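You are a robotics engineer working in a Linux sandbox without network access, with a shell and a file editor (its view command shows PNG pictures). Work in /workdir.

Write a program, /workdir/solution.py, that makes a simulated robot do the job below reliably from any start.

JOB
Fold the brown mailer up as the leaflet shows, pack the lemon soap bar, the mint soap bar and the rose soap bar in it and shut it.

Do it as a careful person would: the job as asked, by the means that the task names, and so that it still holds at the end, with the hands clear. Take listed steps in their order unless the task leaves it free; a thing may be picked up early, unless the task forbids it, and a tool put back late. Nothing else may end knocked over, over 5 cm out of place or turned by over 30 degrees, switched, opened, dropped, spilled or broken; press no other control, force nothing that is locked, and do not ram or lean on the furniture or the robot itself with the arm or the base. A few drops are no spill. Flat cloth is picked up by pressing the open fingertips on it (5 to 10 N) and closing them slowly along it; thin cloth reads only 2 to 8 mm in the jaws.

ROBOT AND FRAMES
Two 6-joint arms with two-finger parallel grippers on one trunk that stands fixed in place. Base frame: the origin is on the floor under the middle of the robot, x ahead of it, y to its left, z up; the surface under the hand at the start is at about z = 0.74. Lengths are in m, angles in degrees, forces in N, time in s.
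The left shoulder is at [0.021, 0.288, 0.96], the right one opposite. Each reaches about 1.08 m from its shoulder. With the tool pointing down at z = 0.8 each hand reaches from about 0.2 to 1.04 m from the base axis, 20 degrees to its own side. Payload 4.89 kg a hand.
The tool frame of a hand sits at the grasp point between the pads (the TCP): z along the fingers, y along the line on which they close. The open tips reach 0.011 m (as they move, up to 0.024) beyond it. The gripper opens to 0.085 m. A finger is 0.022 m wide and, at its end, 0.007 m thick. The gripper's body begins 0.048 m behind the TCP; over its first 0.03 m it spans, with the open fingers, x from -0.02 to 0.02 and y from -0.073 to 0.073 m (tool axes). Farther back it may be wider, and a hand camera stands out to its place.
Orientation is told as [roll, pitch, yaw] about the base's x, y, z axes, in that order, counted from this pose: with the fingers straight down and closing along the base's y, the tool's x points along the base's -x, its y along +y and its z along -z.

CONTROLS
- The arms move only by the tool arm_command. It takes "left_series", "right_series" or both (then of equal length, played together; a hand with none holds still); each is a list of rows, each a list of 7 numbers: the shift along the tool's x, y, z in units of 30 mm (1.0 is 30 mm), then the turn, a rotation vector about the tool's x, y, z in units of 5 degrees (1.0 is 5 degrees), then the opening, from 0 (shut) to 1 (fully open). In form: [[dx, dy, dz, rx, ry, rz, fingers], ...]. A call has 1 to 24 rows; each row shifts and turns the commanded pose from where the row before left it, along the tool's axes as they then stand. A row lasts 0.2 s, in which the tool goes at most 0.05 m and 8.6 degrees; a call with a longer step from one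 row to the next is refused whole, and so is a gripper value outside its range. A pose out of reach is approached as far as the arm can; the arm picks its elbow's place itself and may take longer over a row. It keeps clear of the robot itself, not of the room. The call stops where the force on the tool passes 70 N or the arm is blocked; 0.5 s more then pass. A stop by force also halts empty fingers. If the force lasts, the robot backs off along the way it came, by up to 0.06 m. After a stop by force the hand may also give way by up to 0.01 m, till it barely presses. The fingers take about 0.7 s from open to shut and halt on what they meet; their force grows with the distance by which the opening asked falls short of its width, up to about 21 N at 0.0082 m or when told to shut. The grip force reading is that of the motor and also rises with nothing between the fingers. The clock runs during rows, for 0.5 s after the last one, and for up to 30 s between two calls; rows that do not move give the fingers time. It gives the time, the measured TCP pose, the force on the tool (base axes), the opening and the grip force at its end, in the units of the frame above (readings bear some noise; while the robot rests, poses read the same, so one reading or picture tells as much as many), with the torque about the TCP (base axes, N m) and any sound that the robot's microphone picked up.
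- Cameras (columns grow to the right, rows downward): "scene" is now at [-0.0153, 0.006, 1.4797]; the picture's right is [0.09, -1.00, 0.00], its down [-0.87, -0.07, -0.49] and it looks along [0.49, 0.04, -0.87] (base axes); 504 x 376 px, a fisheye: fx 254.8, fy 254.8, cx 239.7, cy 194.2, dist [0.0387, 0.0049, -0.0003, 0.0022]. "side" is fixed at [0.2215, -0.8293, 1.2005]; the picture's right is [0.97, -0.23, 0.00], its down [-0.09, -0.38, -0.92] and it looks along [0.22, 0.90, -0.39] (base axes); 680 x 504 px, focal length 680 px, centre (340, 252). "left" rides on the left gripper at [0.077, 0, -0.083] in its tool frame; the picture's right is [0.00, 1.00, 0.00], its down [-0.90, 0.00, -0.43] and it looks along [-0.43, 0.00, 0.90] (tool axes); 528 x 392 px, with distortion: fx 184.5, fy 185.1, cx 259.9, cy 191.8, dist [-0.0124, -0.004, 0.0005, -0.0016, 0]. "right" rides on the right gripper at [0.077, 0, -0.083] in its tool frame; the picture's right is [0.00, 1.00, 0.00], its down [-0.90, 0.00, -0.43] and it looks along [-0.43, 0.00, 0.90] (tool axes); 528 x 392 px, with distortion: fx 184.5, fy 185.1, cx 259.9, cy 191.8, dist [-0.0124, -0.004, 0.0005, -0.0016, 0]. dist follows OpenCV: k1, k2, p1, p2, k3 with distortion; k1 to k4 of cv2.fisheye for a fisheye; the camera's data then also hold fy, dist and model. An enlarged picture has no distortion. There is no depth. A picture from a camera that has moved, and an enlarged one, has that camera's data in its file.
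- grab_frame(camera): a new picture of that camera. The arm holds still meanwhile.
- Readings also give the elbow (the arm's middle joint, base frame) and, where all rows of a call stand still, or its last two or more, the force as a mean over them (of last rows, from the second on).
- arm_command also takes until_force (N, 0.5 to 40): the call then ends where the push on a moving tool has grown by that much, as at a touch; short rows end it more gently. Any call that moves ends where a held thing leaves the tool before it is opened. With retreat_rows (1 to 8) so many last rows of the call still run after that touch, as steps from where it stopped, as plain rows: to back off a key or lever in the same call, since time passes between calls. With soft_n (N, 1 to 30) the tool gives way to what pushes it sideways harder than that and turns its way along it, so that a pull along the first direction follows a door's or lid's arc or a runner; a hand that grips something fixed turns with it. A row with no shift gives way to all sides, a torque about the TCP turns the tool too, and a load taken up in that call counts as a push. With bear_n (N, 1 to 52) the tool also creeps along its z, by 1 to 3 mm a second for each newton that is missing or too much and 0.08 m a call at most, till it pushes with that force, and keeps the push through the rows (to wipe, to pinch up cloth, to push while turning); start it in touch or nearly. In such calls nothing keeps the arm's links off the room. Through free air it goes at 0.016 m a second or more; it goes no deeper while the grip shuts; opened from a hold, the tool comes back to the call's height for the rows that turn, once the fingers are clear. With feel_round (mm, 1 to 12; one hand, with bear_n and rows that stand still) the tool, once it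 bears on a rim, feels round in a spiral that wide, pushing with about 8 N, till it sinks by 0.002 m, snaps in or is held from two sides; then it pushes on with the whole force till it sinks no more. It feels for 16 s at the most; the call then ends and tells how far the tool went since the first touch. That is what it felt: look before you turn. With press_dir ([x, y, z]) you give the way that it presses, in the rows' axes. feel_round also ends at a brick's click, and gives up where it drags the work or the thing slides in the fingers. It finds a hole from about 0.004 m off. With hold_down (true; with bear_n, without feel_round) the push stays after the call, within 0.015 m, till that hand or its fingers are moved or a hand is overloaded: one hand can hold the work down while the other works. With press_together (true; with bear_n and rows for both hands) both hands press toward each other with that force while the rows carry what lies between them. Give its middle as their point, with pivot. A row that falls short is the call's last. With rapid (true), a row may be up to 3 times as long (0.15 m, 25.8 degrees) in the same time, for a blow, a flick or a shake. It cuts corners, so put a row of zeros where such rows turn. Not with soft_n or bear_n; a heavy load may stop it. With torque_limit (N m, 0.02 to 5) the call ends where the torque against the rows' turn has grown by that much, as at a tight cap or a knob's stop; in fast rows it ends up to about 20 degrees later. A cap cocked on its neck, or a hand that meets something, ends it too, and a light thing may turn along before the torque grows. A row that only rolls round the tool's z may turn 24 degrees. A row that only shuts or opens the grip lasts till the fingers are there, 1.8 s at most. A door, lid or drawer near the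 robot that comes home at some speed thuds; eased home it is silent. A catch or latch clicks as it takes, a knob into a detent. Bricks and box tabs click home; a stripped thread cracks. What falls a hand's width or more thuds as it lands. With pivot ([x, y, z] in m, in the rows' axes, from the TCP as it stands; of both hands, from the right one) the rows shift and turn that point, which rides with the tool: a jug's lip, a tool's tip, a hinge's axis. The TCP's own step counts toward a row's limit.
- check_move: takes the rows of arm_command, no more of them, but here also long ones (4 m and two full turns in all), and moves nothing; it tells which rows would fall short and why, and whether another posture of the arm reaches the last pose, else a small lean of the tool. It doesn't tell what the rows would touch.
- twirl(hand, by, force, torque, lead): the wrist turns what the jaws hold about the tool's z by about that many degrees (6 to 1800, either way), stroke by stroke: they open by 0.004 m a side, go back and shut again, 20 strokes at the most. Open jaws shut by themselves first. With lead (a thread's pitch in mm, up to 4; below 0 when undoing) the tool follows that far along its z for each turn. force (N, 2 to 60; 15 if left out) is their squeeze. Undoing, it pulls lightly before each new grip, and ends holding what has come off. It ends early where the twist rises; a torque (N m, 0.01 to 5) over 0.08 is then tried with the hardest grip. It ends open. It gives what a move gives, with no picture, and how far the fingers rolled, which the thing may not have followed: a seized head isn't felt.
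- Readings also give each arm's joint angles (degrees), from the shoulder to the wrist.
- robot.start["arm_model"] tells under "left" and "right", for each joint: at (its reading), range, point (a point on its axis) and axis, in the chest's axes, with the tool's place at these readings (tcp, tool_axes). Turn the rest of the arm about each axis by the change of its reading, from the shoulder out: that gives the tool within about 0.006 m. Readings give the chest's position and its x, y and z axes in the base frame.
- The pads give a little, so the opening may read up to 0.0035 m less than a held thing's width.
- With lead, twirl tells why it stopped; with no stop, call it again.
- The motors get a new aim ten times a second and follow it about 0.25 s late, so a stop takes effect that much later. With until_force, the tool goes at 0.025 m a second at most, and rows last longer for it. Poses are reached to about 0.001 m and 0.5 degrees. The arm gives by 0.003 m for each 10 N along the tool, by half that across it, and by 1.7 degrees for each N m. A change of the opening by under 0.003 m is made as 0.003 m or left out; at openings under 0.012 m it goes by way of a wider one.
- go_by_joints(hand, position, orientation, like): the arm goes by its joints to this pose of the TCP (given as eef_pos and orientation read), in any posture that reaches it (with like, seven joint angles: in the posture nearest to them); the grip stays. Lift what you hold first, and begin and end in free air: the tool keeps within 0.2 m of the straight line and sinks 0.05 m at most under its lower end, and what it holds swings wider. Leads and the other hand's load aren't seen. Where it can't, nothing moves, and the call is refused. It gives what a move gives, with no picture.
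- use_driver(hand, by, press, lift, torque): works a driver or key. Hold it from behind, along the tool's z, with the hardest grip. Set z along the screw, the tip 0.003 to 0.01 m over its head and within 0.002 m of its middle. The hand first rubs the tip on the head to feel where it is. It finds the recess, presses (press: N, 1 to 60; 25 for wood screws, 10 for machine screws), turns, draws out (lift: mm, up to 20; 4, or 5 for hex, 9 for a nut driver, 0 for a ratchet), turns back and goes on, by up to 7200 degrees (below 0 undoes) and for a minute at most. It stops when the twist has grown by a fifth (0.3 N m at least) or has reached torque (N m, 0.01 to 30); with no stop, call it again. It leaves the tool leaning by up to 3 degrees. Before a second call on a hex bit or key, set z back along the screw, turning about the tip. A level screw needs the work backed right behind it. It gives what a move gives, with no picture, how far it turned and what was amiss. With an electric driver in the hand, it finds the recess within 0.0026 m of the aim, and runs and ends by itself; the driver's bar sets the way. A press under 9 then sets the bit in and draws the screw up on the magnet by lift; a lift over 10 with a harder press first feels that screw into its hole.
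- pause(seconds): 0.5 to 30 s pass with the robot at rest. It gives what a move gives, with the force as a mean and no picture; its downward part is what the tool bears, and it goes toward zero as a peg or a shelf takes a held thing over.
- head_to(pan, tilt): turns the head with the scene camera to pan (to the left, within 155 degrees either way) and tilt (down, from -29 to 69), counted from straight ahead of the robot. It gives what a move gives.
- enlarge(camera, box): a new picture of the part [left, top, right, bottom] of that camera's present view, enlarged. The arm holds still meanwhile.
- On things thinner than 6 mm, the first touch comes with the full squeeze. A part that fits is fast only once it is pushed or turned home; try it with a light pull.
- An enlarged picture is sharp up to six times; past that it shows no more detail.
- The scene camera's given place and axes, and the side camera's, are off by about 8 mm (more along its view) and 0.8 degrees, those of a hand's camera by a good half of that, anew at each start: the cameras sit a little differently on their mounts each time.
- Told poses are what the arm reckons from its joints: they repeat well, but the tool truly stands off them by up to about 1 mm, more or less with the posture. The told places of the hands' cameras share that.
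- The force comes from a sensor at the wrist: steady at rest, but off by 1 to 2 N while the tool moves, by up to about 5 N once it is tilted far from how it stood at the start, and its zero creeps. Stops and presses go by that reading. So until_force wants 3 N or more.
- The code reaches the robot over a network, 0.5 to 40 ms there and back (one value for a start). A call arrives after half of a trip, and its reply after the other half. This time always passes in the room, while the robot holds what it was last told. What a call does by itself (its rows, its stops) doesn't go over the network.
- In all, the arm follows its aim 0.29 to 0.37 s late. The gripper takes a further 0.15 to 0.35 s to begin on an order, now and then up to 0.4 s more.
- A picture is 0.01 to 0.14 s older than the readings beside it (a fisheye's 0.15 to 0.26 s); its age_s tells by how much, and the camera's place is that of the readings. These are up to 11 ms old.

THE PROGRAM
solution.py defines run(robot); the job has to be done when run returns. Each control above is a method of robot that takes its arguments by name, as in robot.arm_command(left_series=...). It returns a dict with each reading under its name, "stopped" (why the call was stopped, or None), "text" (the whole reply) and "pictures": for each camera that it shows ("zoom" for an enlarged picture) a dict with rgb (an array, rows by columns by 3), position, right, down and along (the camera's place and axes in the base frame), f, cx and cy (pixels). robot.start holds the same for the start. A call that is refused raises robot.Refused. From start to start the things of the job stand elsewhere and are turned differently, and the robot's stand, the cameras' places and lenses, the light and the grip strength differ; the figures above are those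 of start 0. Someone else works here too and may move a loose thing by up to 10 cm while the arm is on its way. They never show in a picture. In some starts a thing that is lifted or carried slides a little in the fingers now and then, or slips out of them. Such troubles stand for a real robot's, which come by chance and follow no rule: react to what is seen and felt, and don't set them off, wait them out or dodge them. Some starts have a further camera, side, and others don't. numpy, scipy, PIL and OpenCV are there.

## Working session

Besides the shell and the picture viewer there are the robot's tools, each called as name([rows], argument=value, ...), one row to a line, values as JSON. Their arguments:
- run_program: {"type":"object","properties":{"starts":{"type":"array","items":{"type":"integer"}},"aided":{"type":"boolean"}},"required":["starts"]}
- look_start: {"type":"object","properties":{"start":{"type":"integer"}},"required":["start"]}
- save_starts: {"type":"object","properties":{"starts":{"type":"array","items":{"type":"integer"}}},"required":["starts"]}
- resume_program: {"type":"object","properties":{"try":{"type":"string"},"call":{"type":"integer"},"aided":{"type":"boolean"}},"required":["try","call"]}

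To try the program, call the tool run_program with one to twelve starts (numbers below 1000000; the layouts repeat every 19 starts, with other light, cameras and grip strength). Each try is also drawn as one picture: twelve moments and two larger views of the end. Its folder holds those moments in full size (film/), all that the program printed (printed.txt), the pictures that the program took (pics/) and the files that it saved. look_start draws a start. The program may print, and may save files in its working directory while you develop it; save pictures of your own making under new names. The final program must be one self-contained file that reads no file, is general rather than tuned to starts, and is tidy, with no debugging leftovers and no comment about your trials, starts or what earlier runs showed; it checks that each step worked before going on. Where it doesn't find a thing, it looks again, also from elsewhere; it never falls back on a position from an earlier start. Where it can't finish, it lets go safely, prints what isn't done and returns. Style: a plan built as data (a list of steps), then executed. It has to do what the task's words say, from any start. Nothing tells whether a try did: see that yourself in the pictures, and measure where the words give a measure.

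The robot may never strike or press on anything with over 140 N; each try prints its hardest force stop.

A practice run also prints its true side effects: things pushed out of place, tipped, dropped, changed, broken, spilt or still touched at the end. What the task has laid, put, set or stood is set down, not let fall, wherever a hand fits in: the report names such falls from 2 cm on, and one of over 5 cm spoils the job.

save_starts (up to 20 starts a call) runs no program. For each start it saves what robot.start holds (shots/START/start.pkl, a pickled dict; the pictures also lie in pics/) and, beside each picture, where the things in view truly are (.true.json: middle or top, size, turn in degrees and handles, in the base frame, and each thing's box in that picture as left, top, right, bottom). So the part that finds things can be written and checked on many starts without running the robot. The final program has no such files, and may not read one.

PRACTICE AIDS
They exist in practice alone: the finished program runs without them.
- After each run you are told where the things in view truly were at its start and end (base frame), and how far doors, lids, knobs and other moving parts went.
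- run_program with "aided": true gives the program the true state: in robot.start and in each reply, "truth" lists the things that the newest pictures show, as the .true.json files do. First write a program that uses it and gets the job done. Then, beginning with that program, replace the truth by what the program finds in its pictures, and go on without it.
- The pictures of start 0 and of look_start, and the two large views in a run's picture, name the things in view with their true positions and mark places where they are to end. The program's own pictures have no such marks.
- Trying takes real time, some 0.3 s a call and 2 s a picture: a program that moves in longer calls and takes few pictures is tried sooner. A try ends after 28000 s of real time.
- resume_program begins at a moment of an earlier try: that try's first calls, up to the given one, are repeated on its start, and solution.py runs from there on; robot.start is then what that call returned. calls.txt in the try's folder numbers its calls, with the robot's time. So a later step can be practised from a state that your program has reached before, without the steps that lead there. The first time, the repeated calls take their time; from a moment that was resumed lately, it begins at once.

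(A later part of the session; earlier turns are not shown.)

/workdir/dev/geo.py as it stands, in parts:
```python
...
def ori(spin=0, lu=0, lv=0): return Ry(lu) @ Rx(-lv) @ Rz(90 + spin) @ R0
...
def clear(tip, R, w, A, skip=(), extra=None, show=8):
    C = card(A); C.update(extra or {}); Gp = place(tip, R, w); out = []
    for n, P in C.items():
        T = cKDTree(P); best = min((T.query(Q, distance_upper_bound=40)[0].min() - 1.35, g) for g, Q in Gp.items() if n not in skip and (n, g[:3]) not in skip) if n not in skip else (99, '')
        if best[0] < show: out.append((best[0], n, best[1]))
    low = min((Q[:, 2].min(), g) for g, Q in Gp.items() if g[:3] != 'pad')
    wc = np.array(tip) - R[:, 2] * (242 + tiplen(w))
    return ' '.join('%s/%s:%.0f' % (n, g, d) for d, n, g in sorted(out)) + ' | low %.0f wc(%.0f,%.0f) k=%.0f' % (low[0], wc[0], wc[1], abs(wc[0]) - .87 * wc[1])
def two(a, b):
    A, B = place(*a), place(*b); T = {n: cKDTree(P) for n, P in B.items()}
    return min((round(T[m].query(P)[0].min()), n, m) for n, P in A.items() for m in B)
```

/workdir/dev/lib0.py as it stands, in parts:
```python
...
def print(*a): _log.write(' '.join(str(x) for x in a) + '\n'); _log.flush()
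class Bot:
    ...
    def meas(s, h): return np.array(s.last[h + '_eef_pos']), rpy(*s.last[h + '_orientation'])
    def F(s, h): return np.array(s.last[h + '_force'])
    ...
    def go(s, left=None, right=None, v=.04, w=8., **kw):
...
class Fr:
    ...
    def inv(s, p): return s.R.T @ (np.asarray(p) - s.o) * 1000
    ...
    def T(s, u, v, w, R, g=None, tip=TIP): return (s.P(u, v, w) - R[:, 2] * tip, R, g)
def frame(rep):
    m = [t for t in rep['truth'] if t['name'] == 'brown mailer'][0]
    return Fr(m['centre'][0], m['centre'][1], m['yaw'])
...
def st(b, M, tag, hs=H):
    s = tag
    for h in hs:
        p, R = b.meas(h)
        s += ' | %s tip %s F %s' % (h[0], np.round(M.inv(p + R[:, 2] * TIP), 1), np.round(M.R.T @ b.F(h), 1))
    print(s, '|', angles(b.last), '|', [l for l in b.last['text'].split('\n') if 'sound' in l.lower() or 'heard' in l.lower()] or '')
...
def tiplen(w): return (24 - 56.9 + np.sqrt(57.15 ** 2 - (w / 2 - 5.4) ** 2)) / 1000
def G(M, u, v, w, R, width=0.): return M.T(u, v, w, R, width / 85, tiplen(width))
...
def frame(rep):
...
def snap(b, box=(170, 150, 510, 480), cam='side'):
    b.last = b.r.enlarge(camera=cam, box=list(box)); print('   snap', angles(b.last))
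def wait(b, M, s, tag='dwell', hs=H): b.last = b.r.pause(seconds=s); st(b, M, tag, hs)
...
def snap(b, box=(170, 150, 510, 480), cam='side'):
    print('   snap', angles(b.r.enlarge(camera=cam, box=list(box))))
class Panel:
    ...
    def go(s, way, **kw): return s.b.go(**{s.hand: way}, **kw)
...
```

```bash
cd /workdir; cat > /tmp/t.py <<'E'
import sys; sys.path.insert(0, 'dev')
from geo import *
for u0, l, lv in ((-30, -22, -5), (-25, -20, -5), (-22, -22, -4), (-20, -20, -3)):
    hp = ((u0, 0, 3), ori(-90, l, lv), 0)
    print(u0, l, clear(*hp, dict(BW=87, FW=87, LBE=92, LFE=92), show=15, skip=['base']), '||', clear(*hp, dict(BW=88, FW=88, LBE=90, LFE=90, LOW=90, LWT=90, LIW=90), show=15, skip=['base']), two(hp, ((68, 26, 10), ori(0, 3, -19), 0)), two(hp, ((67, 0, 30), ori(0), 55)), two(hp, ((80, 0, 90), ori(0), 0)))
print(two(((18, 28, 3), ori(0, -25, 15), 0), ((28, -27, 30), ori(0), 0)))
E
python3 /tmp/t.py
cat > dev/lib1.py <<'E'
def HW(s): return ('right', 'left') if s > 0 else ('left', 'right')
def press(M, u, v, R, deep, w0=30): return [M.T(u, v, w0, R, 0.), M.T(u, v, 12, R), M.T(u, v, 8, R), M.T(u, v, 5.5, R), M.T(u, v, 3, R), M.T(u, v, 0, R), M.T(u, v, deep, R)]
def O(M, s, spin=0, lu=0, lv=0): return M.ori(spin * s, lu * s, lv)
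def up(p, d): return (p[0] - p[1][:, 2] * d / 1000, *p[1:])
def base_hold(b, M, s, extra=None):
    W, Hh = HW(s); R = O(M, s, -90, -21, -4)
    b.go(**{Hh: [M.T(-s * 110, -25, 120, R, 0.), M.T(-s * 45, -5, 95, R, 0.)] + press(M, -s * 23, 0, R, -6), **(extra or {})}); st(b, M, 'hold', [Hh])
def base_free(b, M, s):
    W, Hh = HW(s); R = O(M, s, -90, -21, -4)
    b.go(**{Hh: [M.T(-s * 23, 0, 12, R), M.T(-s * 45, -5, 95, R), M.T(-s * 170, -25, 120, O(M, s, -90, -5))]})
E
cat > dev/e10.py <<'E'
BACK = [(139, 32, 13, 70, 90, 15, 0), (139, 20, 13, 70, 90, 15, 0), (130, 11, 15, 66, 78, 15, -1), (119, 11, 15, 50, 62, 12, -6), (110, 14, 15, 30, 45, 9, -13), (107, 17, 13, 10, 30, 6, -17), (107, 17, 12, 0, 15, 3, -18), (98, 13, 11, 0, 0, 3, -17), (88, 14, 11, 0, 0, 3, -17), (77, 18, 10, 0, 0, 3, -18), (67, 28, 10, 0, 0, 3, -19)]
FRONT = [(134, -95, 14, 0, 0, 5, 10), (134, -66, 14, 0, 0, 5, 10), (130, -45, 14, 0, 0, 5, 10), (120, -27, 13, 0, 0, 4, 10), (107, -17, 12, 0, 0, 3, 10), (98, -14, 11, 0, 0, 3, 10), (88, -15, 11, 0, 0, 3, 10), (77, -19, 10, 0, 0, 3, 10), (67, -29, 10, 0, 0, 3, 10)]
def K(M, s, k): return G(M, s * k[0], k[1], k[2], O(M, s, *k[4:]), k[3])
def ears(b, s):
    M = frame(b.last); W, Hh = HW(s)
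    P = [K(M, s, k) for k in BACK]
    base_hold(b, M, s, {W: [K(M, s, (185, 0, 130, 70, 90, 15, 0)), up(P[0], 80)]})
    b.go(**{W: [up(P[0], 30), P[0]]}); st(b, M, 'behind', [W])
    b.go(**{W: P[1:4]}); st(b, M, 'e30', [W])
    b.go(**{W: P[4:7]}); st(b, M, 'e75', [W])
    b.go(**{W: P[7:]}); st(b, M, 'emax', [W])
    wait(b, M, 3, hs=[W])
    b.go(**{W: P[-2:-5:-1] + [K(M, s, (125, 5, 14, 0, 0, 3, -15)), K(M, s, (150, -20, 85, 0, 0, 3, 0))]}); st(b, M, 'done', [])
    P = [K(M, s, k) for k in FRONT]
    b.go(**{W: [K(M, s, (145, -95, 80, 0, 0, 5, 10)), P[0]]}); st(b, M, 'behind', [W])
    b.go(**{W: P[1:4]}); st(b, M, 'e50', [W])
    b.go(**{W: P[4:]}); st(b, M, 'emax', [W])
    wait(b, M, 3, hs=[W])
    b.go(**{W: P[-2:-6:-1] + [K(M, s, (130, -5, 16, 0, 0, 3, 5)), K(M, s, (160, -5, 110, 0, 0, 3, 0))]}); st(b, M, 'done', [])
    if s < 0: base_free(b, M, s)
def run(robot):
    b = Bot(robot)
    ears(b, -1); print('END ears', b.last['clock'])
    ears(b, 1); print('END ears', b.last['clock']); snap(b)
E
cat dev/lib0.py dev/lib1.py dev/e10.py > solution.py
```

```text
-30 -22 FW/link-:-1 L/link+:1 LLW/link+:3 LFE/palm:11 BW/link+:13 LBE/link+:14 | low 32 wc(-129,-23) k=149 || FW/link-:-1 L/link+:-0 LLW/link+:3 LIW/link+:8 LWT/link+:8 LFE/palm:12 BW/link+:12 LOW/palm:14 | low 32 wc(-129,-23) k=149 (30, 'block', 'link+') (17, 'block', 'link+') (56, 'block', 'link+')
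-25 -20 FW/link-:-0 L/link+:1 LLW/link+:10 BW/link+:14 | low 33 wc(-116,-23) k=136 || FW/link-:-1 L/link+:-0 LLW/link+:9 BW/link+:13 | low 33 wc(-116,-23) k=136 (22, 'block', 'link+') (9, 'block', 'link+') (46, 'block', 'link+')
-22 -22 L/link+:-0 FW/link-:-0 LLW/link+:9 BW/link+:12 | low 32 wc(-121,-19) k=138 || L/link+:-1 FW/link-:-0 LLW/link+:8 BW/link+:11 | low 32 wc(-121,-19) k=138 (23, 'block', 'link+') (10, 'block', 'link+') (48, 'block', 'link+')
-20 -20 L/link+:-1 FW/link-:2 BW/link+:11 LLW/link+:13 | low 34 wc(-111,-14) k=123 || L/link+:-1 FW/link-:1 BW/link+:10 LLW/link+:13 | low 34 wc(-111,-14) k=123 (17, 'block', 'link+') (4, 'block', 'link+') (42, 'block', 'link+')
(0, 'cam', 'link+')
```

resume_program(try="018_start0", call=29, aided=true)

```text
start 0: the program crashed; ended at 83 s after 7 calls; force stops 1, the hardest at 70 N; side effects: parcel is still touched; parcel left back ear is still touched; picture: runs/021_start0/film.png
truly, at the start (base frame, m): brown mailer middle [0.353, -0.044, 0.741], turned -96.0 degrees; lemon soap bar middle [0.58, 0.125, 0.748], turned -33.0 degrees; brown mailer inside top [0.357, -0.044, 0.743], turned -96.0 degrees; mint soap bar middle [0.478, -0.254, 0.748], turned 62.0 degrees; rose soap bar middle [0.59, -0.301, 0.748], turned -170.0 degrees; filter housing middle [0.565, -0.503, 0.789], turned -90.0 degrees; blue button middle [0.52, 0.23, 0.747], turned -90.0 degrees; red ringed valve middle [0.45, 0.23, 0.774], turned -90.0 degrees; brown mailer left lid wing middle [0.528, 0.044, 0.741], turned to 0.0 degrees (shut 90.0, open 0.0); filter housing middle [0.475, -0.503, 0.789], turned -90.0 degrees; brown mailer left back ear middle [0.446, 0.06, 0.741], turned to 0.0 degrees (shut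 90.0, open 0.0); red button middle [0.52, 0.288, 0.747], turned -90.0 degrees; blue ringed valve middle [0.45, 0.288, 0.774], turned -90.0 degrees; brown mailer left inner wall middle [0.373, 0.149, 0.741], turned to -0.0 degrees (shut 90.0, open 0.0); brown mailer left wall top middle [0.37, 0.115, 0.741], turned to -0.0 degrees (shut 90.0, open 0.0); brown mailer left outer wall middle [0.366, 0.081, 0.741], turned to -0.0 degrees (shut 90.0, open 0.0)
truly, at the end (base frame, m): brown mailer middle [0.365, -0.037, 0.742], turned -93.0 degrees; lemon soap bar middle [0.58, 0.125, 0.748], turned -33.0 degrees; brown mailer inside top [0.369, -0.038, 0.743], turned -93.0 degrees; mint soap bar middle [0.478, -0.254, 0.748], turned 62.0 degrees; rose soap bar middle [0.59, -0.301, 0.748], turned -170.0 degrees; brown mailer left back ear middle [0.401, 0.052, 0.773], turned to 86.3 degrees (shut 90.0, open 0.0); brown mailer left outer wall middle [0.372, 0.088, 0.742], turned to 0.6 degrees (shut 90.0, open 0.0); brown mailer front wall middle [0.305, -0.034, 0.772], turned to 74.8 degrees (shut 90.0, open 0.0); brown mailer left front ear middle [0.311, 0.078, 0.77], turned to -0.9 degrees (shut 90.0, open 0.0); brown mailer left wall top middle [0.374, 0.122, 0.742], turned to -0.9 degrees (shut 90.0, open 0.0); brown mailer back wall middle [0.418, -0.04, 0.773], turned to 85.7 degrees (shut 90.0, open 0.0); brown mailer right front ear middle [0.299, -0.146, 0.771], turned to -0.9 degrees (shut 90.0, open 0.0); brown mailer right outer wall middle [0.358, -0.162, 0.742], turned to -0.0 degrees (shut 90.0, open 0.0); brown mailer left lid wing middle [0.43, 0.065, 0.854], turned to 0.7 degrees (shut 90.0, open 0.0); brown mailer right back ear middle [0.412, -0.153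, 0.772], turned to -0.8 degrees (shut 90.0, open 0.0); brown mailer left inner wall middle [0.375, 0.156, 0.742], turned to 0.9 degrees (shut 90.0, open 0.0)
truly, parts that move: brown mailer left lid wing turns from 90 (shut) to 0 (open) degrees: 0 at the start, 0 to 0.7 on the way, 0.7 at the end; brown mailer left back ear turns from 90 (shut) to 0 (open) degrees: 0 at the start, -0.9 to 113.9 on the way, 86.3 at the end; brown mailer left inner wall turns from 90 (shut) to 0 (open) degrees: -0 at the start, -0 to 1.4 on the way, 0.9 at the end; brown mailer left wall top turns from 90 (shut) to 0 (open) degrees: -0 at the start, -1.3 to -0 on the way, -0.9 at the end; brown mailer left outer wall turns from 90 (shut) to 0 (open) degrees: -0 at the start, -0 to 0.6 on the way, 0.6 at the end; brown mailer left front ear turns from 90 (shut) to 0 (open) degrees: -0.9 at the start, -0.9 to -0.9 on the way, -0.9 at the end; brown mailer right lid wing turns from 90 (shut) to 0 (open) degrees: 0.2 at the start, 0.2 to 0.2 on the way, 0.2 at the end; brown mailer right front ear turns from 90 (shut) to 0 (open) degrees: -0.9 at the start, -0.9 to -0.9 on the way, -0.9 at the end
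Traceback (most recent call last):
  File "solution.py", line 207, in run
    ears(b, -1); print('END ears', b.last['clock'])
    ~~~~^^^^^^^
  File "solution.py", line 197, in ears
    b.go(**{W: P[-2:-5:-1] + [K(M, s, (125, 5, 14, 0, 0, 3, -15)), K(M, s, (150, -20, 85, 0, 0, 3, 0))]}); st(b, M, 'done', [])
    ~~~~^^^^^^^^^^^^^^^^^^^^^^^^^^^^^^^^^^^^^^^^^^^^^^^^^^^^^^^^^^^^^^^^^^^^^^^^^^^^^^^^^^^^^^^^^^^^^^^^^
  File "solution.py", line 49, in go
    raise RuntimeError('stop')
RuntimeError: stop
```

```bash
cd /workdir; dev/l | sed 's/M\[[^]]*\]//'; tail -3 $(ls -d runs/* | tail -1)/calls.txt | cut -c1-100
```

```text
runs/021_start0
hold | r tip [22.3  0.2  6.7] F [-0.9 -6.6 36.3] | /-95.0/t0 FW=80.9 BW=78.2 LLW=0.7 LBE=-0.9 RFE=-0.9 RBE=-0.9 LWT=-1.3 LIW=1.3 L=1.3 | 
behind | l tip [-136.7   31.5    5. ] F [-1.   0.4 -0.8] | /-95.0/t0 LBE=-0.9 LWT=-1.3 FW=80.9 LIW=1.3 BW=78.2 LFE=-0.9 RFE=-0.9 RBE=-0.9 LLW=0.7 | 
e30 | l tip [-118.2   10.9   11.6] F [-1.7  1.6 -2. ] | /-95.0/t0 LBE=28.8 LWT=-1.3 FW=80.9 BW=86.7 LFE=-0.9 LIW=1.3 LLW=0.7 RFE=-0.9 RBE=-0.9 | 
e75 | l tip [-104.1   14.5   12.6] F [ 5.  -5.8  0.5] | /-96.0/t0 LBE=69.9 FW=80.9 BW=88.2 LFE=-0.9 LWT=-1.3 LLW=0.7 LIW=1.3 RFE=-0.9 RBE=-0.8 | 
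emax | l tip [-70.6  25.   11.8] F [-9.6 -8.   7.8] | /-99.0/t0 LBE=113.6 FW=80.7 BW=88.9 LFE=-0.9 LWT=-1.3 RFE=-0.9 ROW=0.3 RBE=-0.8 LLW=0.7 L=-5.2 | 
dwell | l tip [-70.2  25.4  11.7] F [-9.  -6.6  7.7] | /-99.0/t0 LBE=113.9 FW=80.7 BW=89 LFE=-0.9 LWT=-1.3 RFE=-0.9 ROW=0.3 RBE=-0.8 LLW=0.7 L=-5.2 | 
STOPPED stopped in row 5 (right hand): the force on the tool passed its limit at 70 N (the readings are from after the
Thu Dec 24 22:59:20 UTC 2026
34 77.6 s arm_command
35 81.1 s pause
36 82.6 s arm_commandls: cannot access 'runs/021_start0/pics': No such file or directory
```

```bash
cd /workdir; d=$(ls -d runs/* | tail -1); ls $d $d/film; python3 - <<'E'
import cv2,glob
d=sorted(glob.glob('runs/*'))[-1]
print(cv2.imread(d+'/film.png').shape,[cv2.imread(f).shape for f in sorted(glob.glob(d+'/film/*.png'))][-3:])
E
cat dev/mont.py
```

```text
runs/021_start0:
calls.txt
film
film.png
log.txt
printed.txt
solution.py

runs/021_start0/film:
00_62s.png
01_62s.png
02_71s.png
03_71s.png
04_71s.png
05_76s.png
06_76s.png
07_81s.png
08_81s.png
09_81s.png
10_83s.png
11_83s.png
(1000, 1280, 3) [(400, 640, 3), (400, 640, 3), (400, 640, 3)]
import sys,glob
from PIL import Image, ImageDraw
def mont(files,out,cols=3,size=None):
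    ims=[Image.open(f).convert('RGB') for f in files]
    w=size or max(i.size[0] for i in ims)
    ims=[i.resize((w,int(i.size[1]*w/i.size[0])),Image.LANCZOS) for i in ims]
    h=max(i.size[1] for i in ims)
    M=Image.new('RGB',(cols*w,((len(ims)+cols-1)//cols)*h))
    for k,(i,f) in enumerate(zip(ims,files)):
        ImageDraw.Draw(i).text((3,3),f.split('/')[-1],fill=(255,255,0))
        M.paste(i,((k%cols)*w,(k//cols)*h))
    M.save(out)
if __name__=='__main__':
    mont(sys.argv[4:],sys.argv[1],int(sys.argv[2]),int(sys.argv[3]) or None)
```

```bash
cd /workdir; d=$(ls -d runs/* | tail -1); python3 dev/mont.py pics/m.png 2 640 $d/film/05* $d/film/08* 
```

```text
(no output)
```

View /workdir/pics/m.png

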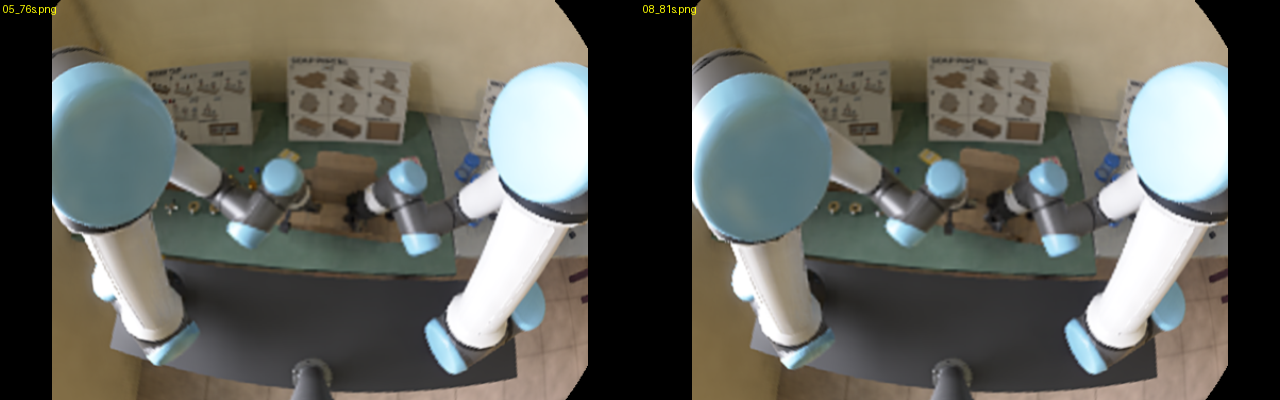

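```bash
cd /workdir; tail -28 runs/019_start0/calls.txt | cut -c1-60 | tr '\n' ';'; cat > dev/e11.py <<'E'
def side(b, s):
    M = frame(b.last); W, Hh = HW(s)
    R = O(M, s, 0, -6)
    def at(u, w, R=R): return M.T(s * (u + 7), 0, w, R, 0.)
    def push(): return s * float((M.R.T @ b.F(W))[0])
    L = 229.5
    b.go(**{W: [at(200, 90), at(L + 5, 60), at(L + 5, 25), at(L + 5, 7), at(L + 4, 3), at(L + 2, 1.8), at(L + 1, 1.3), at(L, 1), at(L - 1, .8), at(L - 2.5, .7), at(L - 3.5, .7)]}); st(b, M, 'edge', [W])
    for pts in ([(225.5, 3), (225, 6), (223.5, 12)], [(220, 22), (214, 33)], [(205, 46), (192, 58)], [(176, 69), (158, 78)], [(138, 86), (118, 91)], [(98, 93), (80, 93)]):
        b.go(**{W: [at(*p) for p in pts]}); st(b, M, 'p%s' % (pts[-1],), [W])
def run(robot):
    b = Bot(robot)
    M = frame(b.last); p, R = b.meas('right'); b.cmd['right'] = (M.T(55, -8, -5, O(M, 1, 0, 25))[0], R)
    side(b, -1); snap(b)
E
cat dev/lib0.py dev/lib1.py dev/e11.py > solution.py
```

```text
21 47.2 s arm_command;22 48.8 s arm_command;23 50.3 s arm_command;24 51.4 s arm_command;25 51.4 s enlarge;26 56.9 s pause;27 58.7 s arm_command;28 62.0 s arm_command;29 65.8 s arm_command;30 69.4 s arm_command;31 71.4 s arm_command;32 72.6 s arm_command;33 73.9 s arm_command;34 75.1 s arm_command;35 75.1 s enlarge;36 77.6 s pause;37 80.0 s arm_command;38 82.2 s arm_command;39 83.4 s arm_command;40 84.6 s arm_command;41 85.8 s arm_command;42 85.8 s enlarge;43 88.3 s pause;44 91.4 s arm_command;45 91.4 s enlarge;46 93.0 s arm_command;47 96.3 s arm_command;48 97.3 s arm_command;
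```

resume_program(try="019_start0", call=44, aided=true)

```text
start 0: the program ran to its end; ended at 101 s after 8 calls; force stops 0; side effects: parcel is still touched; picture: runs/022_start0/film.png
truly, at the start (base frame, m): brown mailer middle [0.353, -0.044, 0.741], turned -96.0 degrees; lemon soap bar middle [0.58, 0.125, 0.748], turned -33.0 degrees; brown mailer inside top [0.357, -0.044, 0.743], turned -96.0 degrees; mint soap bar middle [0.478, -0.254, 0.748], turned 62.0 degrees; rose soap bar middle [0.59, -0.301, 0.748], turned -170.0 degrees; filter housing middle [0.565, -0.503, 0.789], turned -90.0 degrees; blue button middle [0.52, 0.23, 0.747], turned -90.0 degrees; red ringed valve middle [0.45, 0.23, 0.774], turned -90.0 degrees; brown mailer left lid wing middle [0.528, 0.044, 0.741], turned to 0.0 degrees (shut 90.0, open 0.0); filter housing middle [0.475, -0.503, 0.789], turned -90.0 degrees; brown mailer left back ear middle [0.446, 0.06, 0.741], turned to 0.0 degrees (shut 90.0, open 0.0); red button middle [0.52, 0.288, 0.747], turned -90.0 degrees; blue ringed valve middle [0.45, 0.288, 0.774], turned -90.0 degrees; brown mailer left inner wall middle [0.373, 0.149, 0.741], turned to -0.0 degrees (shut 90.0, open 0.0); brown mailer left wall top middle [0.37, 0.115, 0.741], turned to -0.0 degrees (shut 90.0, open 0.0); brown mailer left outer wall middle [0.366, 0.081, 0.741], turned to -0.0 degrees (shut 90.0, open 0.0)
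truly, at the end (base frame, m): brown mailer middle [0.357, -0.045, 0.741], turned -96.0 degrees; lemon soap bar middle [0.58, 0.125, 0.748], turned -33.0 degrees; brown mailer inside top [0.361, -0.045, 0.743], turned -96.0 degrees; mint soap bar middle [0.478, -0.254, 0.748], turned 62.0 degrees; rose soap bar middle [0.59, -0.301, 0.748], turned -170.0 degrees; brown mailer right outer wall middle [0.345, -0.169, 0.742], turned to 0.1 degrees (shut 90.0, open 0.0); brown mailer right front ear middle [0.286, -0.151, 0.77], turned to -0.9 degrees (shut 90.0, open 0.0); brown mailer front wall middle [0.298, -0.039, 0.772], turned to 74.3 degrees (shut 90.0, open 0.0); brown mailer right back ear middle [0.407, -0.163, 0.77], turned to -0.8 degrees (shut 90.0, open 0.0); brown mailer left front ear middle [0.328, 0.049, 0.777], turned to 90.2 degrees (shut 90.0, open 0.0); brown mailer left back ear middle [0.405, 0.043, 0.777], turned to 84.6 degrees (shut 90.0, open 0.0); brown mailer left lid wing middle [0.453, 0.051, 0.849], turned to -1.4 degrees (shut 90.0, open 0.0); brown mailer back wall middle [0.418, -0.051, 0.772], turned to 72.5 degrees (shut 90.0, open 0.0); brown mailer right wall top middle [0.341, -0.204, 0.742], turned to -0.0 degrees (shut 90.0, open 0.0); brown mailer lid middle [0.442, -0.053, 0.849], turned to -0.0 degrees (shut 90.0, open 0.0); brown mailer left outer wall middle [0.37, 0.08, 0.742], turned to 0.1 degrees (shut 90.0, open 0.0)
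truly, parts that move: brown mailer left lid wing turns from 90 (shut) to 0 (open) degrees: 0 at the start, -1.6 to 0.7 on the way, -1.4 at the end; brown mailer left back ear turns from 90 (shut) to 0 (open) degrees: 0 at the start, -0.9 to 151.8 on the way, 84.6 at the end; brown mailer left inner wall turns from 90 (shut) to 0 (open) degrees: -0 at the start, -0 to 47 on the way, 21 at the end; brown mailer left wall top turns from 90 (shut) to 0 (open) degrees: -0 at the start, -1.4 to 14.1 on the way, -1.4 at the end; brown mailer left outer wall turns from 90 (shut) to 0 (open) degrees: -0 at the start, -0 to 1.8 on the way, 0.1 at the end; brown mailer left front ear turns from 90 (shut) to 0 (open) degrees: -0.9 at the start, -0.9 to 161.7 on the way, 90.2 at the end; brown mailer right lid wing turns from 90 (shut) to 0 (open) degrees: 0.2 at the start, 0.2 to 0.2 on the way, 0.2 at the end; brown mailer right front ear turns from 90 (shut) to 0 (open) degrees: -0.9 at the start, -0.9 to -0.9 on the way, -0.9 at the end
```

```bash
cd /workdir; cat > dev/l <<'E'
#!/bin/bash
cd /workdir; for d in $(ls -d runs/* | tail -${1:-1}); do echo $d; cat $d/log.txt | cut -c1-${2:-300}; tail -1 $d/calls.txt | cut -c1-40; done; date
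E
dev/l; dev/m 1 700
```

```text
runs/022_start0
edge | l tip [-233.3   -0.1    0.6] F [-2.1 -0.4  0.1] | M[0.357, -0.045, 0.741]/-96.0/t0 LIW=1.3 RFE=-0.9 LWT=-1.2 FW=74.3 RBE=-0.8 BW=72.5 | 
p(223.5, 12) | l tip [-232.1   -0.2   12. ] F [-5.2 -1.2  0. ] | M[0.357, -0.045, 0.741]/-96.0/t0 LIW=3.1 RFE=-0.9 LWT=3.2 FW=74.3 RBE=-0.8 BW=72.5 LOW=1.8 | 
p(214, 33) | l tip [-223.8   -0.1   33.3] F [-9.4  0.2  3.5] | M[0.357, -0.045, 0.741]/-96.0/t0 LIW=16 RFE=-0.9 LWT=13.8 FW=74.3 RBE=-0.8 BW=72.5 | 
p(192, 58) | l tip [-199.3   -0.3   58.4] F [-2.8  0.2  2.9] | M[0.357, -0.045, 0.741]/-96.0/t0 LIW=47 RFE=-0.9 FW=74.3 RBE=-0.8 LWT=14.1 BW=72.5 LBE=84.6 LFE=90.2 | 
p(158, 78) | l tip [-164.7   -0.9   77.8] F [-0.5 -0.1  0.3] | M[0.357, -0.045, 0.741]/-96.0/t0 RFE=-0.9 FW=74.3 RBE=-0.8 LIW=21 BW=72.5 LWT=-1.4 LBE=84.6 LFE=90.2 LLW=-1.4 | 
p(118, 91) | l tip [-124.8   -1.    90.6] F [ 0.  -0.4 -0.3] | M[0.357, -0.045, 0.741]/-96.0/t0 RFE=-0.9 FW=74.3 RBE=-0.8 LLW=-1.4 LFE=90.2 LBE=84.6 BW=72.5 LWT=-1.4 | 
p(80, 93) | l tip [-87.1  -0.6  92. ] F [-0.4  0.1  0.3] | M[0.357, -0.045, 0.741]/-96.0/t0 RFE=-0.9 FW=74.3 RBE=-0.8 LFE=90.2 LBE=84.6 LLW=-1.4 BW=72.5 | 
   snap M[0.357, -0.045, 0.741]/-96.0/t0 RFE=-0.9 FW=74.3 RBE=-0.8 LFE=90.2 LBE=84.6 LLW=-1.4 BW=72.5
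52 101.3 s enlarge
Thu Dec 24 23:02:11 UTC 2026
```

```bash
cd /workdir; cat >> dev/lib1.py <<'E'
def angles(rep, only=None):
    out = []
    for t in rep['truth']:
        if t['name'] == 'brown mailer': out.append('M%d,%d,%d/%g/t%s' % (*np.round(np.array(t['centre']) * 1000), t['yaw'], t['tilt']))
        elif 'now' in t and 'mailer' in t['name'] and abs(t['now']) > 1.45:
            out.append(''.join(w[0] for w in t['name'].split()[2:]).upper() + '=%.0f' % t['now'])
    return ' '.join(sorted(out))
def st(b, M, tag, hs=H):
    s = tag
    for h in hs:
        p, R = b.meas(h); w = b.last[h + '_grip_width'] * 1000
        s += ' | %s %.1f,%.1f,%.1f F %.1f,%.1f,%.1f' % (h[0], *M.inv(p + R[:, 2] * tiplen(w)), *(M.R.T @ b.F(h))) + (' w%.1f' % w if w > 1 else '')
    print(s, '|', angles(b.last), *[l[:120] for l in b.last['text'].split('\n') if 'sound' in l.lower() or 'heard' in l.lower() or 'click' in l.lower()])
E
cat > dev/e11.py <<'E'
def side(b, s):
    M = frame(b.last); W, Hh = HW(s)
    R = O(M, s, 0, -6); RV = O(M, s)
    def at(u, w, R=R): return M.T(s * (u + 7), 0, w, R, 0.)
    def ast(ui, uo, w): return G(M, s * (ui + uo) / 2, 0, w, RV, uo - ui)
    L = 226.5
    b.go(**{W: [at(200, 90), at(L + 7, 60), at(L + 7, 25), at(L + 7, 7), at(L + 6, 3), at(L + 4, 1.8), at(L + 2, 1.3), at(L + 1, 1), at(L, .8), at(L - 1, .7), at(L - 2, .7)]}); st(b, M, 'edge', [W])
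    b.go(**{W: [at(*p) for p in [(224.3, 3), (224, 6), (222.5, 12), (219, 22), (213, 33), (205, 44), (197, 51)]]}); st(b, M, 'curl', [W])
    b.go(**{W: [at(*p) for p in [(210, 42), (222, 30), (232, 20), (234, 4)]]}); st(b, M, 'off', [W])
    for pts in ([(222, 4), (218, 14), (211, 26)], [(203, 39), (193, 54)], [(179, 70), (162, 83)], [(143, 93), (123, 100)], [(100, 103), (80, 103)], [(62, 99), (47, 92)]):
        b.go(**{W: [at(*p, R=RV) for p in pts]}); st(b, M, 'p%s' % (pts[-1],), [W])
    snap(b)
    for pts in ([(54, 75, 92), (54, 95, 92), (54, 112, 92), (54, 112, 92)], [(49, 110, 78), (48, 108, 64)], [(50, 104, 54), (53, 97, 46)], [(62, 95, 34), (72, 95, 24)], [(80, 95, 16), (84, 95, 14)], [(89.6, 89.6, 14)] * 3):
        b.go(**{W: [ast(*p) for p in pts]}); st(b, M, 'a%s' % (pts[-1],), [W])
    snap(b)
    b.go(**{W: [ast(70, 110, 14)] * 3 + [ast(70, 110, 90), ast(160, 200, 130)]}); st(b, M, 'free', [W])
def run(robot):
    b = Bot(robot)
    M = frame(b.last); p, R = b.meas('right'); b.cmd['right'] = (M.T(55, -8, -5, O(M, 1, 0, 25))[0], R)
    side(b, -1); snap(b)
E
cat dev/lib0.py dev/lib1.py dev/e11.py > solution.py
```

```text
(no output)
```

resume_program(try="019_start0", call=44, aided=true)

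```text
start 0: the program ran to its end; ended at 116 s after 19 calls; force stops 0; side effects: parcel is still touched; picture: runs/023_start0/film.png
truly, at the start (base frame, m): brown mailer middle [0.353, -0.044, 0.741], turned -96.0 degrees; lemon soap bar middle [0.58, 0.125, 0.748], turned -33.0 degrees; brown mailer inside top [0.357, -0.044, 0.743], turned -96.0 degrees; mint soap bar middle [0.478, -0.254, 0.748], turned 62.0 degrees; rose soap bar middle [0.59, -0.301, 0.748], turned -170.0 degrees; filter housing middle [0.565, -0.503, 0.789], turned -90.0 degrees; blue button middle [0.52, 0.23, 0.747], turned -90.0 degrees; red ringed valve middle [0.45, 0.23, 0.774], turned -90.0 degrees; brown mailer left lid wing middle [0.528, 0.044, 0.741], turned to 0.0 degrees (shut 90.0, open 0.0); filter housing middle [0.475, -0.503, 0.789], turned -90.0 degrees; brown mailer left back ear middle [0.446, 0.06, 0.741], turned to 0.0 degrees (shut 90.0, open 0.0); red button middle [0.52, 0.288, 0.747], turned -90.0 degrees; blue ringed valve middle [0.45, 0.288, 0.774], turned -90.0 degrees; brown mailer left inner wall middle [0.373, 0.149, 0.741], turned to -0.0 degrees (shut 90.0, open 0.0); brown mailer left wall top middle [0.37, 0.115, 0.741], turned to -0.0 degrees (shut 90.0, open 0.0); brown mailer left outer wall middle [0.366, 0.081, 0.741], turned to -0.0 degrees (shut 90.0, open 0.0)
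truly, at the end (base frame, m): brown mailer middle [0.358, -0.044, 0.741], turned -96.0 degrees; lemon soap bar middle [0.58, 0.125, 0.748], turned -33.0 degrees; brown mailer inside top [0.362, -0.045, 0.743], turned -96.0 degrees; mint soap bar middle [0.478, -0.254, 0.748], turned 62.0 degrees; rose soap bar middle [0.59, -0.301, 0.748], turned -170.0 degrees; brown mailer right outer wall middle [0.345, -0.169, 0.742], turned to 0.4 degrees (shut 90.0, open 0.0); brown mailer right front ear middle [0.287, -0.15, 0.77], turned to -0.9 degrees (shut 90.0, open 0.0); brown mailer front wall middle [0.298, -0.038, 0.772], turned to 74.6 degrees (shut 90.0, open 0.0); brown mailer right back ear middle [0.407, -0.162, 0.77], turned to -0.8 degrees (shut 90.0, open 0.0); brown mailer back wall middle [0.418, -0.05, 0.772], turned to 72.6 degrees (shut 90.0, open 0.0); brown mailer right wall top middle [0.342, -0.203, 0.742], turned to -0.0 degrees (shut 90.0, open 0.0); brown mailer left inner wall middle [0.369, 0.068, 0.816], turned to 69.6 degrees (shut 90.0, open 0.0); brown mailer left wall top middle [0.371, 0.09, 0.793], turned to 21.0 degrees (shut 90.0, open 0.0); brown mailer left lid wing middle [0.454, 0.052, 0.849], turned to -1.4 degrees (shut 90.0, open 0.0); brown mailer right inner wall middle [0.338, -0.237, 0.742], turned to -0.0 degrees (shut 90.0, open 0.0); brown mailer right lid wing middle [0.432, -0.157, 0.849], turned to 0.2 degrees (shut 90.0, open 0.0)
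truly, parts that move: brown mailer left lid wing turns from 90 (shut) to 0 (open) degrees: 0 at the start, -1.4 to 0 on the way, -1.4 at the end; brown mailer left back ear turns from 90 (shut) to 0 (open) degrees: 0 at the start, 0 to 103.3 on the way, 89.8 at the end; brown mailer left inner wall turns from 90 (shut) to 0 (open) degrees: -0 at the start, -0 to 124.6 on the way, 69.6 at the end; brown mailer left wall top turns from 90 (shut) to 0 (open) degrees: -0 at the start, -1.3 to 45.8 on the way, 21 at the end; brown mailer left outer wall turns from 90 (shut) to 0 (open) degrees: -0 at the start, -0.1 to 94.1 on the way, 90.3 at the end; brown mailer right outer wall turns from 90 (shut) to 0 (open) degrees: 0.1 at the start, 0.1 to 0.4 on the way, 0.4 at the end; brown mailer right front ear turns from 90 (shut) to 0 (open) degrees: -0.9 at the start, -0.9 to -0.9 on the way, -0.9 at the end; brown mailer front wall turns from 90 (shut) to 0 (open) degrees: 74.3 at the start, 74.2 to 74.6 on the way, 74.6 at the end
```

```bash
cd /workdir; dev/l
```

```text
runs/023_start0
edge | l -233.1,-0.5,0.5 F -5.5,-0.7,3.2 | BW=72 FW=74 M357,-45,741/-96/t0
curl | l -206.1,-0.3,52.6 F -7.3,-0.8,6.6 | BW=72 FW=74 LIW=44 LWT=10 M357,-45,741/-96/t0
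off | l -241.0,-0.6,3.1 F 0.5,-0.3,0.3 | BW=72 FW=74 LIW=18 M357,-45,741/-96/t0
p(211, 26) | l -218.9,-0.2,25.9 F -4.3,0.2,2.3 | BW=72 FW=74 LIW=39 LWT=8 M357,-46,741/-96/t0
p(193, 54) | l -200.4,-0.8,53.3 F -1.2,-0.6,-0.6 | BW=72 FW=74 LIW=41 LOW=12 LWT=12 M357,-46,741/-96/t0
p(162, 83) | l -169.5,-0.8,82.7 F -1.3,0.4,0.0 | BW=72 FW=74 LBE=85 LIW=45 LOW=29 LWT=14 M357,-46,741/-96/t0
p(123, 100) | l -130.2,-0.0,100.0 F -1.1,0.2,0.7 | BW=72 FW=74 LFE=90 LIW=46 LOW=51 LWT=13 M357,-46,741/-96/t0
p(80, 103) | l -86.9,-0.4,102.5 F -1.3,0.2,0.6 | BW=72 FW=74 LBE=85 LFE=90 LIW=45 LOW=75 LWT=12 M357,-46,741/-96/t0
p(47, 92) | l -54.4,-0.2,91.2 F -1.6,0.2,1.0 | BW=72 FW=74 LBE=103 LFE=105 LIW=45 LOW=94 LWT=13 M357,-46,741/-96/t0
   snap BW=72 FW=74 LBE=103 LFE=105 LIW=45 LOW=94 LWT=13 M357,-46,741/-96/t0
a(54, 112, 92) | l -83.0,0.0,91.8 F 0.4,-1.0,2.0 w58.0 | BW=72 FW=74 LBE=100 LFE=101 LIW=48 LOW=93 LWT=12 M357,-46,741/-96/t0
a(48, 108, 64) | l -78.8,-0.6,63.6 F -1.1,-0.3,2.8 w60.7 | BW=72 FW=74 LBE=101 LFE=102 LIW=84 LOW=94 LWT=14 M357,-46,741/-96/t0
a(53, 97, 46) | l -75.1,-0.4,45.3 F -0.1,-0.7,1.3 w43.9 | BW=72 FW=74 LBE=91 LFE=91 LIW=113 LOW=91 LWT=12 M357,-46,741/-96/t0
a(72, 95, 24) | l -81.9,0.2,24.8 F 5.1,0.4,2.4 w25.5 | BW=72 FW=74 LBE=90 LFE=90 LIW=125 LOW=90 LWT=32 M358,-44,741/-96/t0
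a(84, 95, 14) | l -85.8,0.2,20.6 F 8.8,-4.7,17.8 w18.9 | BW=72 FW=74 LBE=90 LFE=90 LIW=123 LOW=90 LWT=44 M358,-44,741/-96/t0
a(89.6, 89.6, 14) | l -86.3,0.2,20.1 F 7.0,-1.8,17.2 w17.7 | BW=72 FW=74 LBE=90 LFE=90 LIW=122 LOW=90 LWT=46 M358,-44,741/-96/t0
   snap BW=72 FW=74 LBE=90 LFE=90 LIW=122 LOW=90 LWT=46 M358,-44,741/-96/t0
free | l -180.1,-0.5,128.4 F 0.1,-0.4,0.0 w40.0 | BW=73 FW=75 LIW=70 LWT=21 M358,-44,741/-96/t0
   snap BW=73 FW=75 LIW=70 LWT=21 M358,-44,741/-96/t0
63 115.7 s enlarge
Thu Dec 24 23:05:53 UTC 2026
```

```bash
cd /workdir; tail -19 runs/023_start0/calls.txt | cut -c1-30 | tr '\n' ';'; cat >> dev/lib1.py <<'E'
STD = {'stopped', 'text', 'clock', 'pictures', 'truth', 'arm_model', 'chest position', 'chest axes', 'head pan, tilt'}
_st = st
def st(b, M, tag, hs=H):
    _st(b, M, tag, hs)
    x = {k: v for k, v in b.last.items() if k not in STD and not k.startswith(H)}
    if x: print('   EXTRA', x)
E
cat > dev/e12.py <<'E'
def run(robot):
    b = Bot(robot); s = -1; W, Hh = HW(s)
    M = frame(b.last); p, R = b.meas('right'); b.cmd['right'] = (M.T(55, -8, -5, O(M, 1, 0, 25))[0], R)
    RV = O(M, s)
    def ast(ui, uo, w): return G(M, s * (ui + uo) / 2, 0, w, RV, uo - ui)
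    b.go(left=[ast(62, 95, 36), ast(74, 95, 31), ast(82, 95, 30), ast(89.6, 89.6, 30), ast(89.6, 89.6, 30), ast(89.6, 89.6, 30)]); st(b, M, 'pinch', [W])
    R2 = M.ori(90, 10, -5)
    b.go(right=[M.T(55, -8, 15, R), M.T(80, -8, 100, R), M.T(60, -100, 100, R2), M.T(55, -90, 42, R2)]); st(b, M, 'front')
    b.go(right=[M.T(55, -70, 42, R2), M.T(55, -63, 42, R2), M.T(55, -60, 42, R2), M.T(55, -59, 42, R2)]); st(b, M, 'pushed')
    b.go(right=[M.T(55, -90, 42, R2), M.T(80, -90, 100, R2)]); st(b, M, 'let go')
    R3 = M.ori(0, 10, 30)
    b.go(right=[M.T(200, -20, 130, M.ori(0)), M.T(200, 150, 130, M.ori(0)), M.T(60, 150, 130, M.ori(90, 10, 20)), M.T(50, 110, 50, M.ori(90, 10, 32))]); st(b, M, 'behind')
    R3 = M.ori(90, 10, 32)
    b.go(right=[M.T(50, 70, 50, R3), M.T(50, 63, 50, R3), M.T(50, 60, 50, R3), M.T(50, 59, 50, R3)]); st(b, M, 'pushed')
    b.go(right=[M.T(50, 75, 50, R3)]); st(b, M, 'let go')
    b.go(right=[M.T(50, 62, 50, R3), M.T(50, 59, 50, R3)]); st(b, M, 'pushed')
    b.go(left=[ast(81.6, 97.6, 30)] * 2 + [ast(81.6, 97.6, w) for w in (24, 21, 19, 17, 15)]); st(b, M, 'down15')
    b.go(left=[ast(81.6, 97.6, w) for w in (13, 11)]); st(b, M, 'down11')
    b.go(left=[ast(89.6, 89.6, 11)] * 3); st(b, M, 'pinch')
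    snap(b)
    b.go(left=[ast(70, 110, 16)] * 3 + [ast(70, 110, 90), ast(160, 200, 130)], right=[M.T(50, 100, 60, R3)]); st(b, M, 'free', [W])
    snap(b)
E
cat dev/lib0.py dev/lib1.py dev/e12.py > solution.py
```

```text
45 95.0 s arm_command;46 97.1 s arm_command;47 98.5 s arm_command;48 99.7 s arm_command;49 100.7 s arm_command;50 101.7 s arm_command;51 102.9 s arm_command;52 103.9 s arm_command;53 104.9 s arm_command;54 104.9 s enlarge;55 106.4 s arm_command;56 107.4 s arm_command;57 109.0 s arm_command;58 110.6 s arm_command;59 112.3 s arm_command;60 113.5 s arm_command;61 113.5 s enlarge;62 115.7 s arm_command;63 115.7 s enlarge;
```

resume_program(try="023_start0", call=57, aided=true)

```text
start 0: the program crashed; ended at 110 s after 1 calls; force stops 1, the hardest at 70 N; side effects: parcel is still touched; parcel left side is still touched; parcel left inner is still touched; picture: runs/024_start0/film.png
truly, at the start (base frame, m): brown mailer middle [0.353, -0.044, 0.741], turned -96.0 degrees; lemon soap bar middle [0.58, 0.125, 0.748], turned -33.0 degrees; brown mailer inside top [0.357, -0.044, 0.743], turned -96.0 degrees; mint soap bar middle [0.478, -0.254, 0.748], turned 62.0 degrees; rose soap bar middle [0.59, -0.301, 0.748], turned -170.0 degrees; filter housing middle [0.565, -0.503, 0.789], turned -90.0 degrees; blue button middle [0.52, 0.23, 0.747], turned -90.0 degrees; red ringed valve middle [0.45, 0.23, 0.774], turned -90.0 degrees; brown mailer left lid wing middle [0.528, 0.044, 0.741], turned to 0.0 degrees (shut 90.0, open 0.0); filter housing middle [0.475, -0.503, 0.789], turned -90.0 degrees; brown mailer left back ear middle [0.446, 0.06, 0.741], turned to 0.0 degrees (shut 90.0, open 0.0); red button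 middle [0.52, 0.288, 0.747], turned -90.0 degrees; blue ringed valve middle [0.45, 0.288, 0.774], turned -90.0 degrees; brown mailer left inner wall middle [0.373, 0.149, 0.741], turned to -0.0 degrees (shut 90.0, open 0.0); brown mailer left wall top middle [0.37, 0.115, 0.741], turned to -0.0 degrees (shut 90.0, open 0.0); brown mailer left outer wall middle [0.366, 0.081, 0.741], turned to -0.0 degrees (shut 90.0, open 0.0)
truly, at the end (base frame, m): brown mailer middle [0.358, -0.046, 0.741], turned -96.0 degrees; lemon soap bar middle [0.58, 0.125, 0.748], turned -33.0 degrees; brown mailer inside top [0.362, -0.047, 0.743], turned -96.0 degrees; mint soap bar middle [0.478, -0.254, 0.748], turned 62.0 degrees; rose soap bar middle [0.59, -0.301, 0.748], turned -170.0 degrees; brown mailer left wall top middle [0.367, 0.044, 0.808], turned to 26.5 degrees (shut 90.0, open 0.0); brown mailer left inner wall middle [0.366, 0.03, 0.783], turned to 126.9 degrees (shut 90.0, open 0.0); brown mailer left outer wall middle [0.367, 0.046, 0.773], turned to 90.4 degrees (shut 90.0, open 0.0); brown mailer left front ear middle [0.329, 0.047, 0.777], turned to 90.0 degrees (shut 90.0, open 0.0); brown mailer left back ear middle [0.406, 0.039, 0.777], turned to 90.0 degrees (shut 90.0, open 0.0); brown mailer right outer wall middle [0.345, -0.171, 0.742], turned to 0.2 degrees (shut 90.0, open 0.0); brown mailer right front ear middle [0.286, -0.152, 0.77], turned to -0.9 degrees (shut 90.0, open 0.0); brown mailer front wall middle [0.298, -0.04, 0.772], turned to 74.2 degrees (shut 90.0, open 0.0); brown mailer right back ear middle [0.407, -0.165, 0.77], turned to -0.8 degrees (shut 90.0, open 0.0); brown mailer back wall middle [0.419, -0.053, 0.772], turned to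 72.3 degrees (shut 90.0, open 0.0); brown mailer right wall top middle [0.341, -0.205, 0.742], turned to -0.0 degrees (shut 90.0, open 0.0)
truly, parts that move: brown mailer left lid wing turns from 90 (shut) to 0 (open) degrees: 0 at the start, -1.4 to 0 on the way, -1.4 at the end; brown mailer left back ear turns from 90 (shut) to 0 (open) degrees: 0 at the start, 0 to 103.3 on the way, 90 at the end; brown mailer left inner wall turns from 90 (shut) to 0 (open) degrees: -0 at the start, -0 to 126.9 on the way, 126.9 at the end; brown mailer left wall top turns from 90 (shut) to 0 (open) degrees: -0 at the start, -1.3 to 26.5 on the way, 26.5 at the end; brown mailer left outer wall turns from 90 (shut) to 0 (open) degrees: -0 at the start, -0.1 to 94.1 on the way, 90.4 at the end; brown mailer right outer wall turns from 90 (shut) to 0 (open) degrees: 0.1 at the start, 0.1 to 0.2 on the way, 0.2 at the end; brown mailer right front ear turns from 90 (shut) to 0 (open) degrees: -0.9 at the start, -0.9 to -0.9 on the way, -0.9 at the end; brown mailer front wall turns from 90 (shut) to 0 (open) degrees: 74.3 at the start, 74.2 to 74.3 on the way, 74.2 at the end
Traceback (most recent call last):
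  File "solution.py", line 209, in run
    b.go(left=[ast(62, 95, 36), ast(74, 95, 31), ast(82, 95, 30), ast(89.6, 89.6, 30), ast(89.6, 89.6, 30), ast(89.6, 89.6, 30)]); st(b, M, 'pinch', [W])
    ~~~~^^^^^^^^^^^^^^^^^^^^^^^^^^^^^^^^^^^^^^^^^^^^^^^^^^^^^^^^^^^^^^^^^^^^^^^^^^^^^^^^^^^^^^^^^^^^^^^^^^^^^^^^^^^^^^^^^^^^^^^^^
  File "solution.py", line 49, in go
    raise RuntimeError('stop')
RuntimeError: stop
```

```bash
cd /workdir; dev/l; dev/m 2 600
```

```text
runs/024_start0
STOPPED stopped in row 4 (right hand): the force on the tool passed its limit at 70 N (the readings are from after the
58 110.2 s arm_command
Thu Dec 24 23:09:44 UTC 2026
```

```bash
cd /workdir; python3 - <<'E'
s=open('dev/e12.py').read()
s=s.replace("""    b.go(left=[ast(62, 95, 36)""","""    b.go(right=[M.T(55, -8, 15, R)]); st(b, M, 'unheld')
    b.go(left=[ast(62, 95, 36)""").replace("b.go(right=[M.T(55, -8, 15, R), M.T(80","b.go(right=[M.T(80")
open('dev/e12.py','w').write(s)
E
cat dev/lib0.py dev/lib1.py dev/e12.py > solution.py
```

```text
(no output)
```

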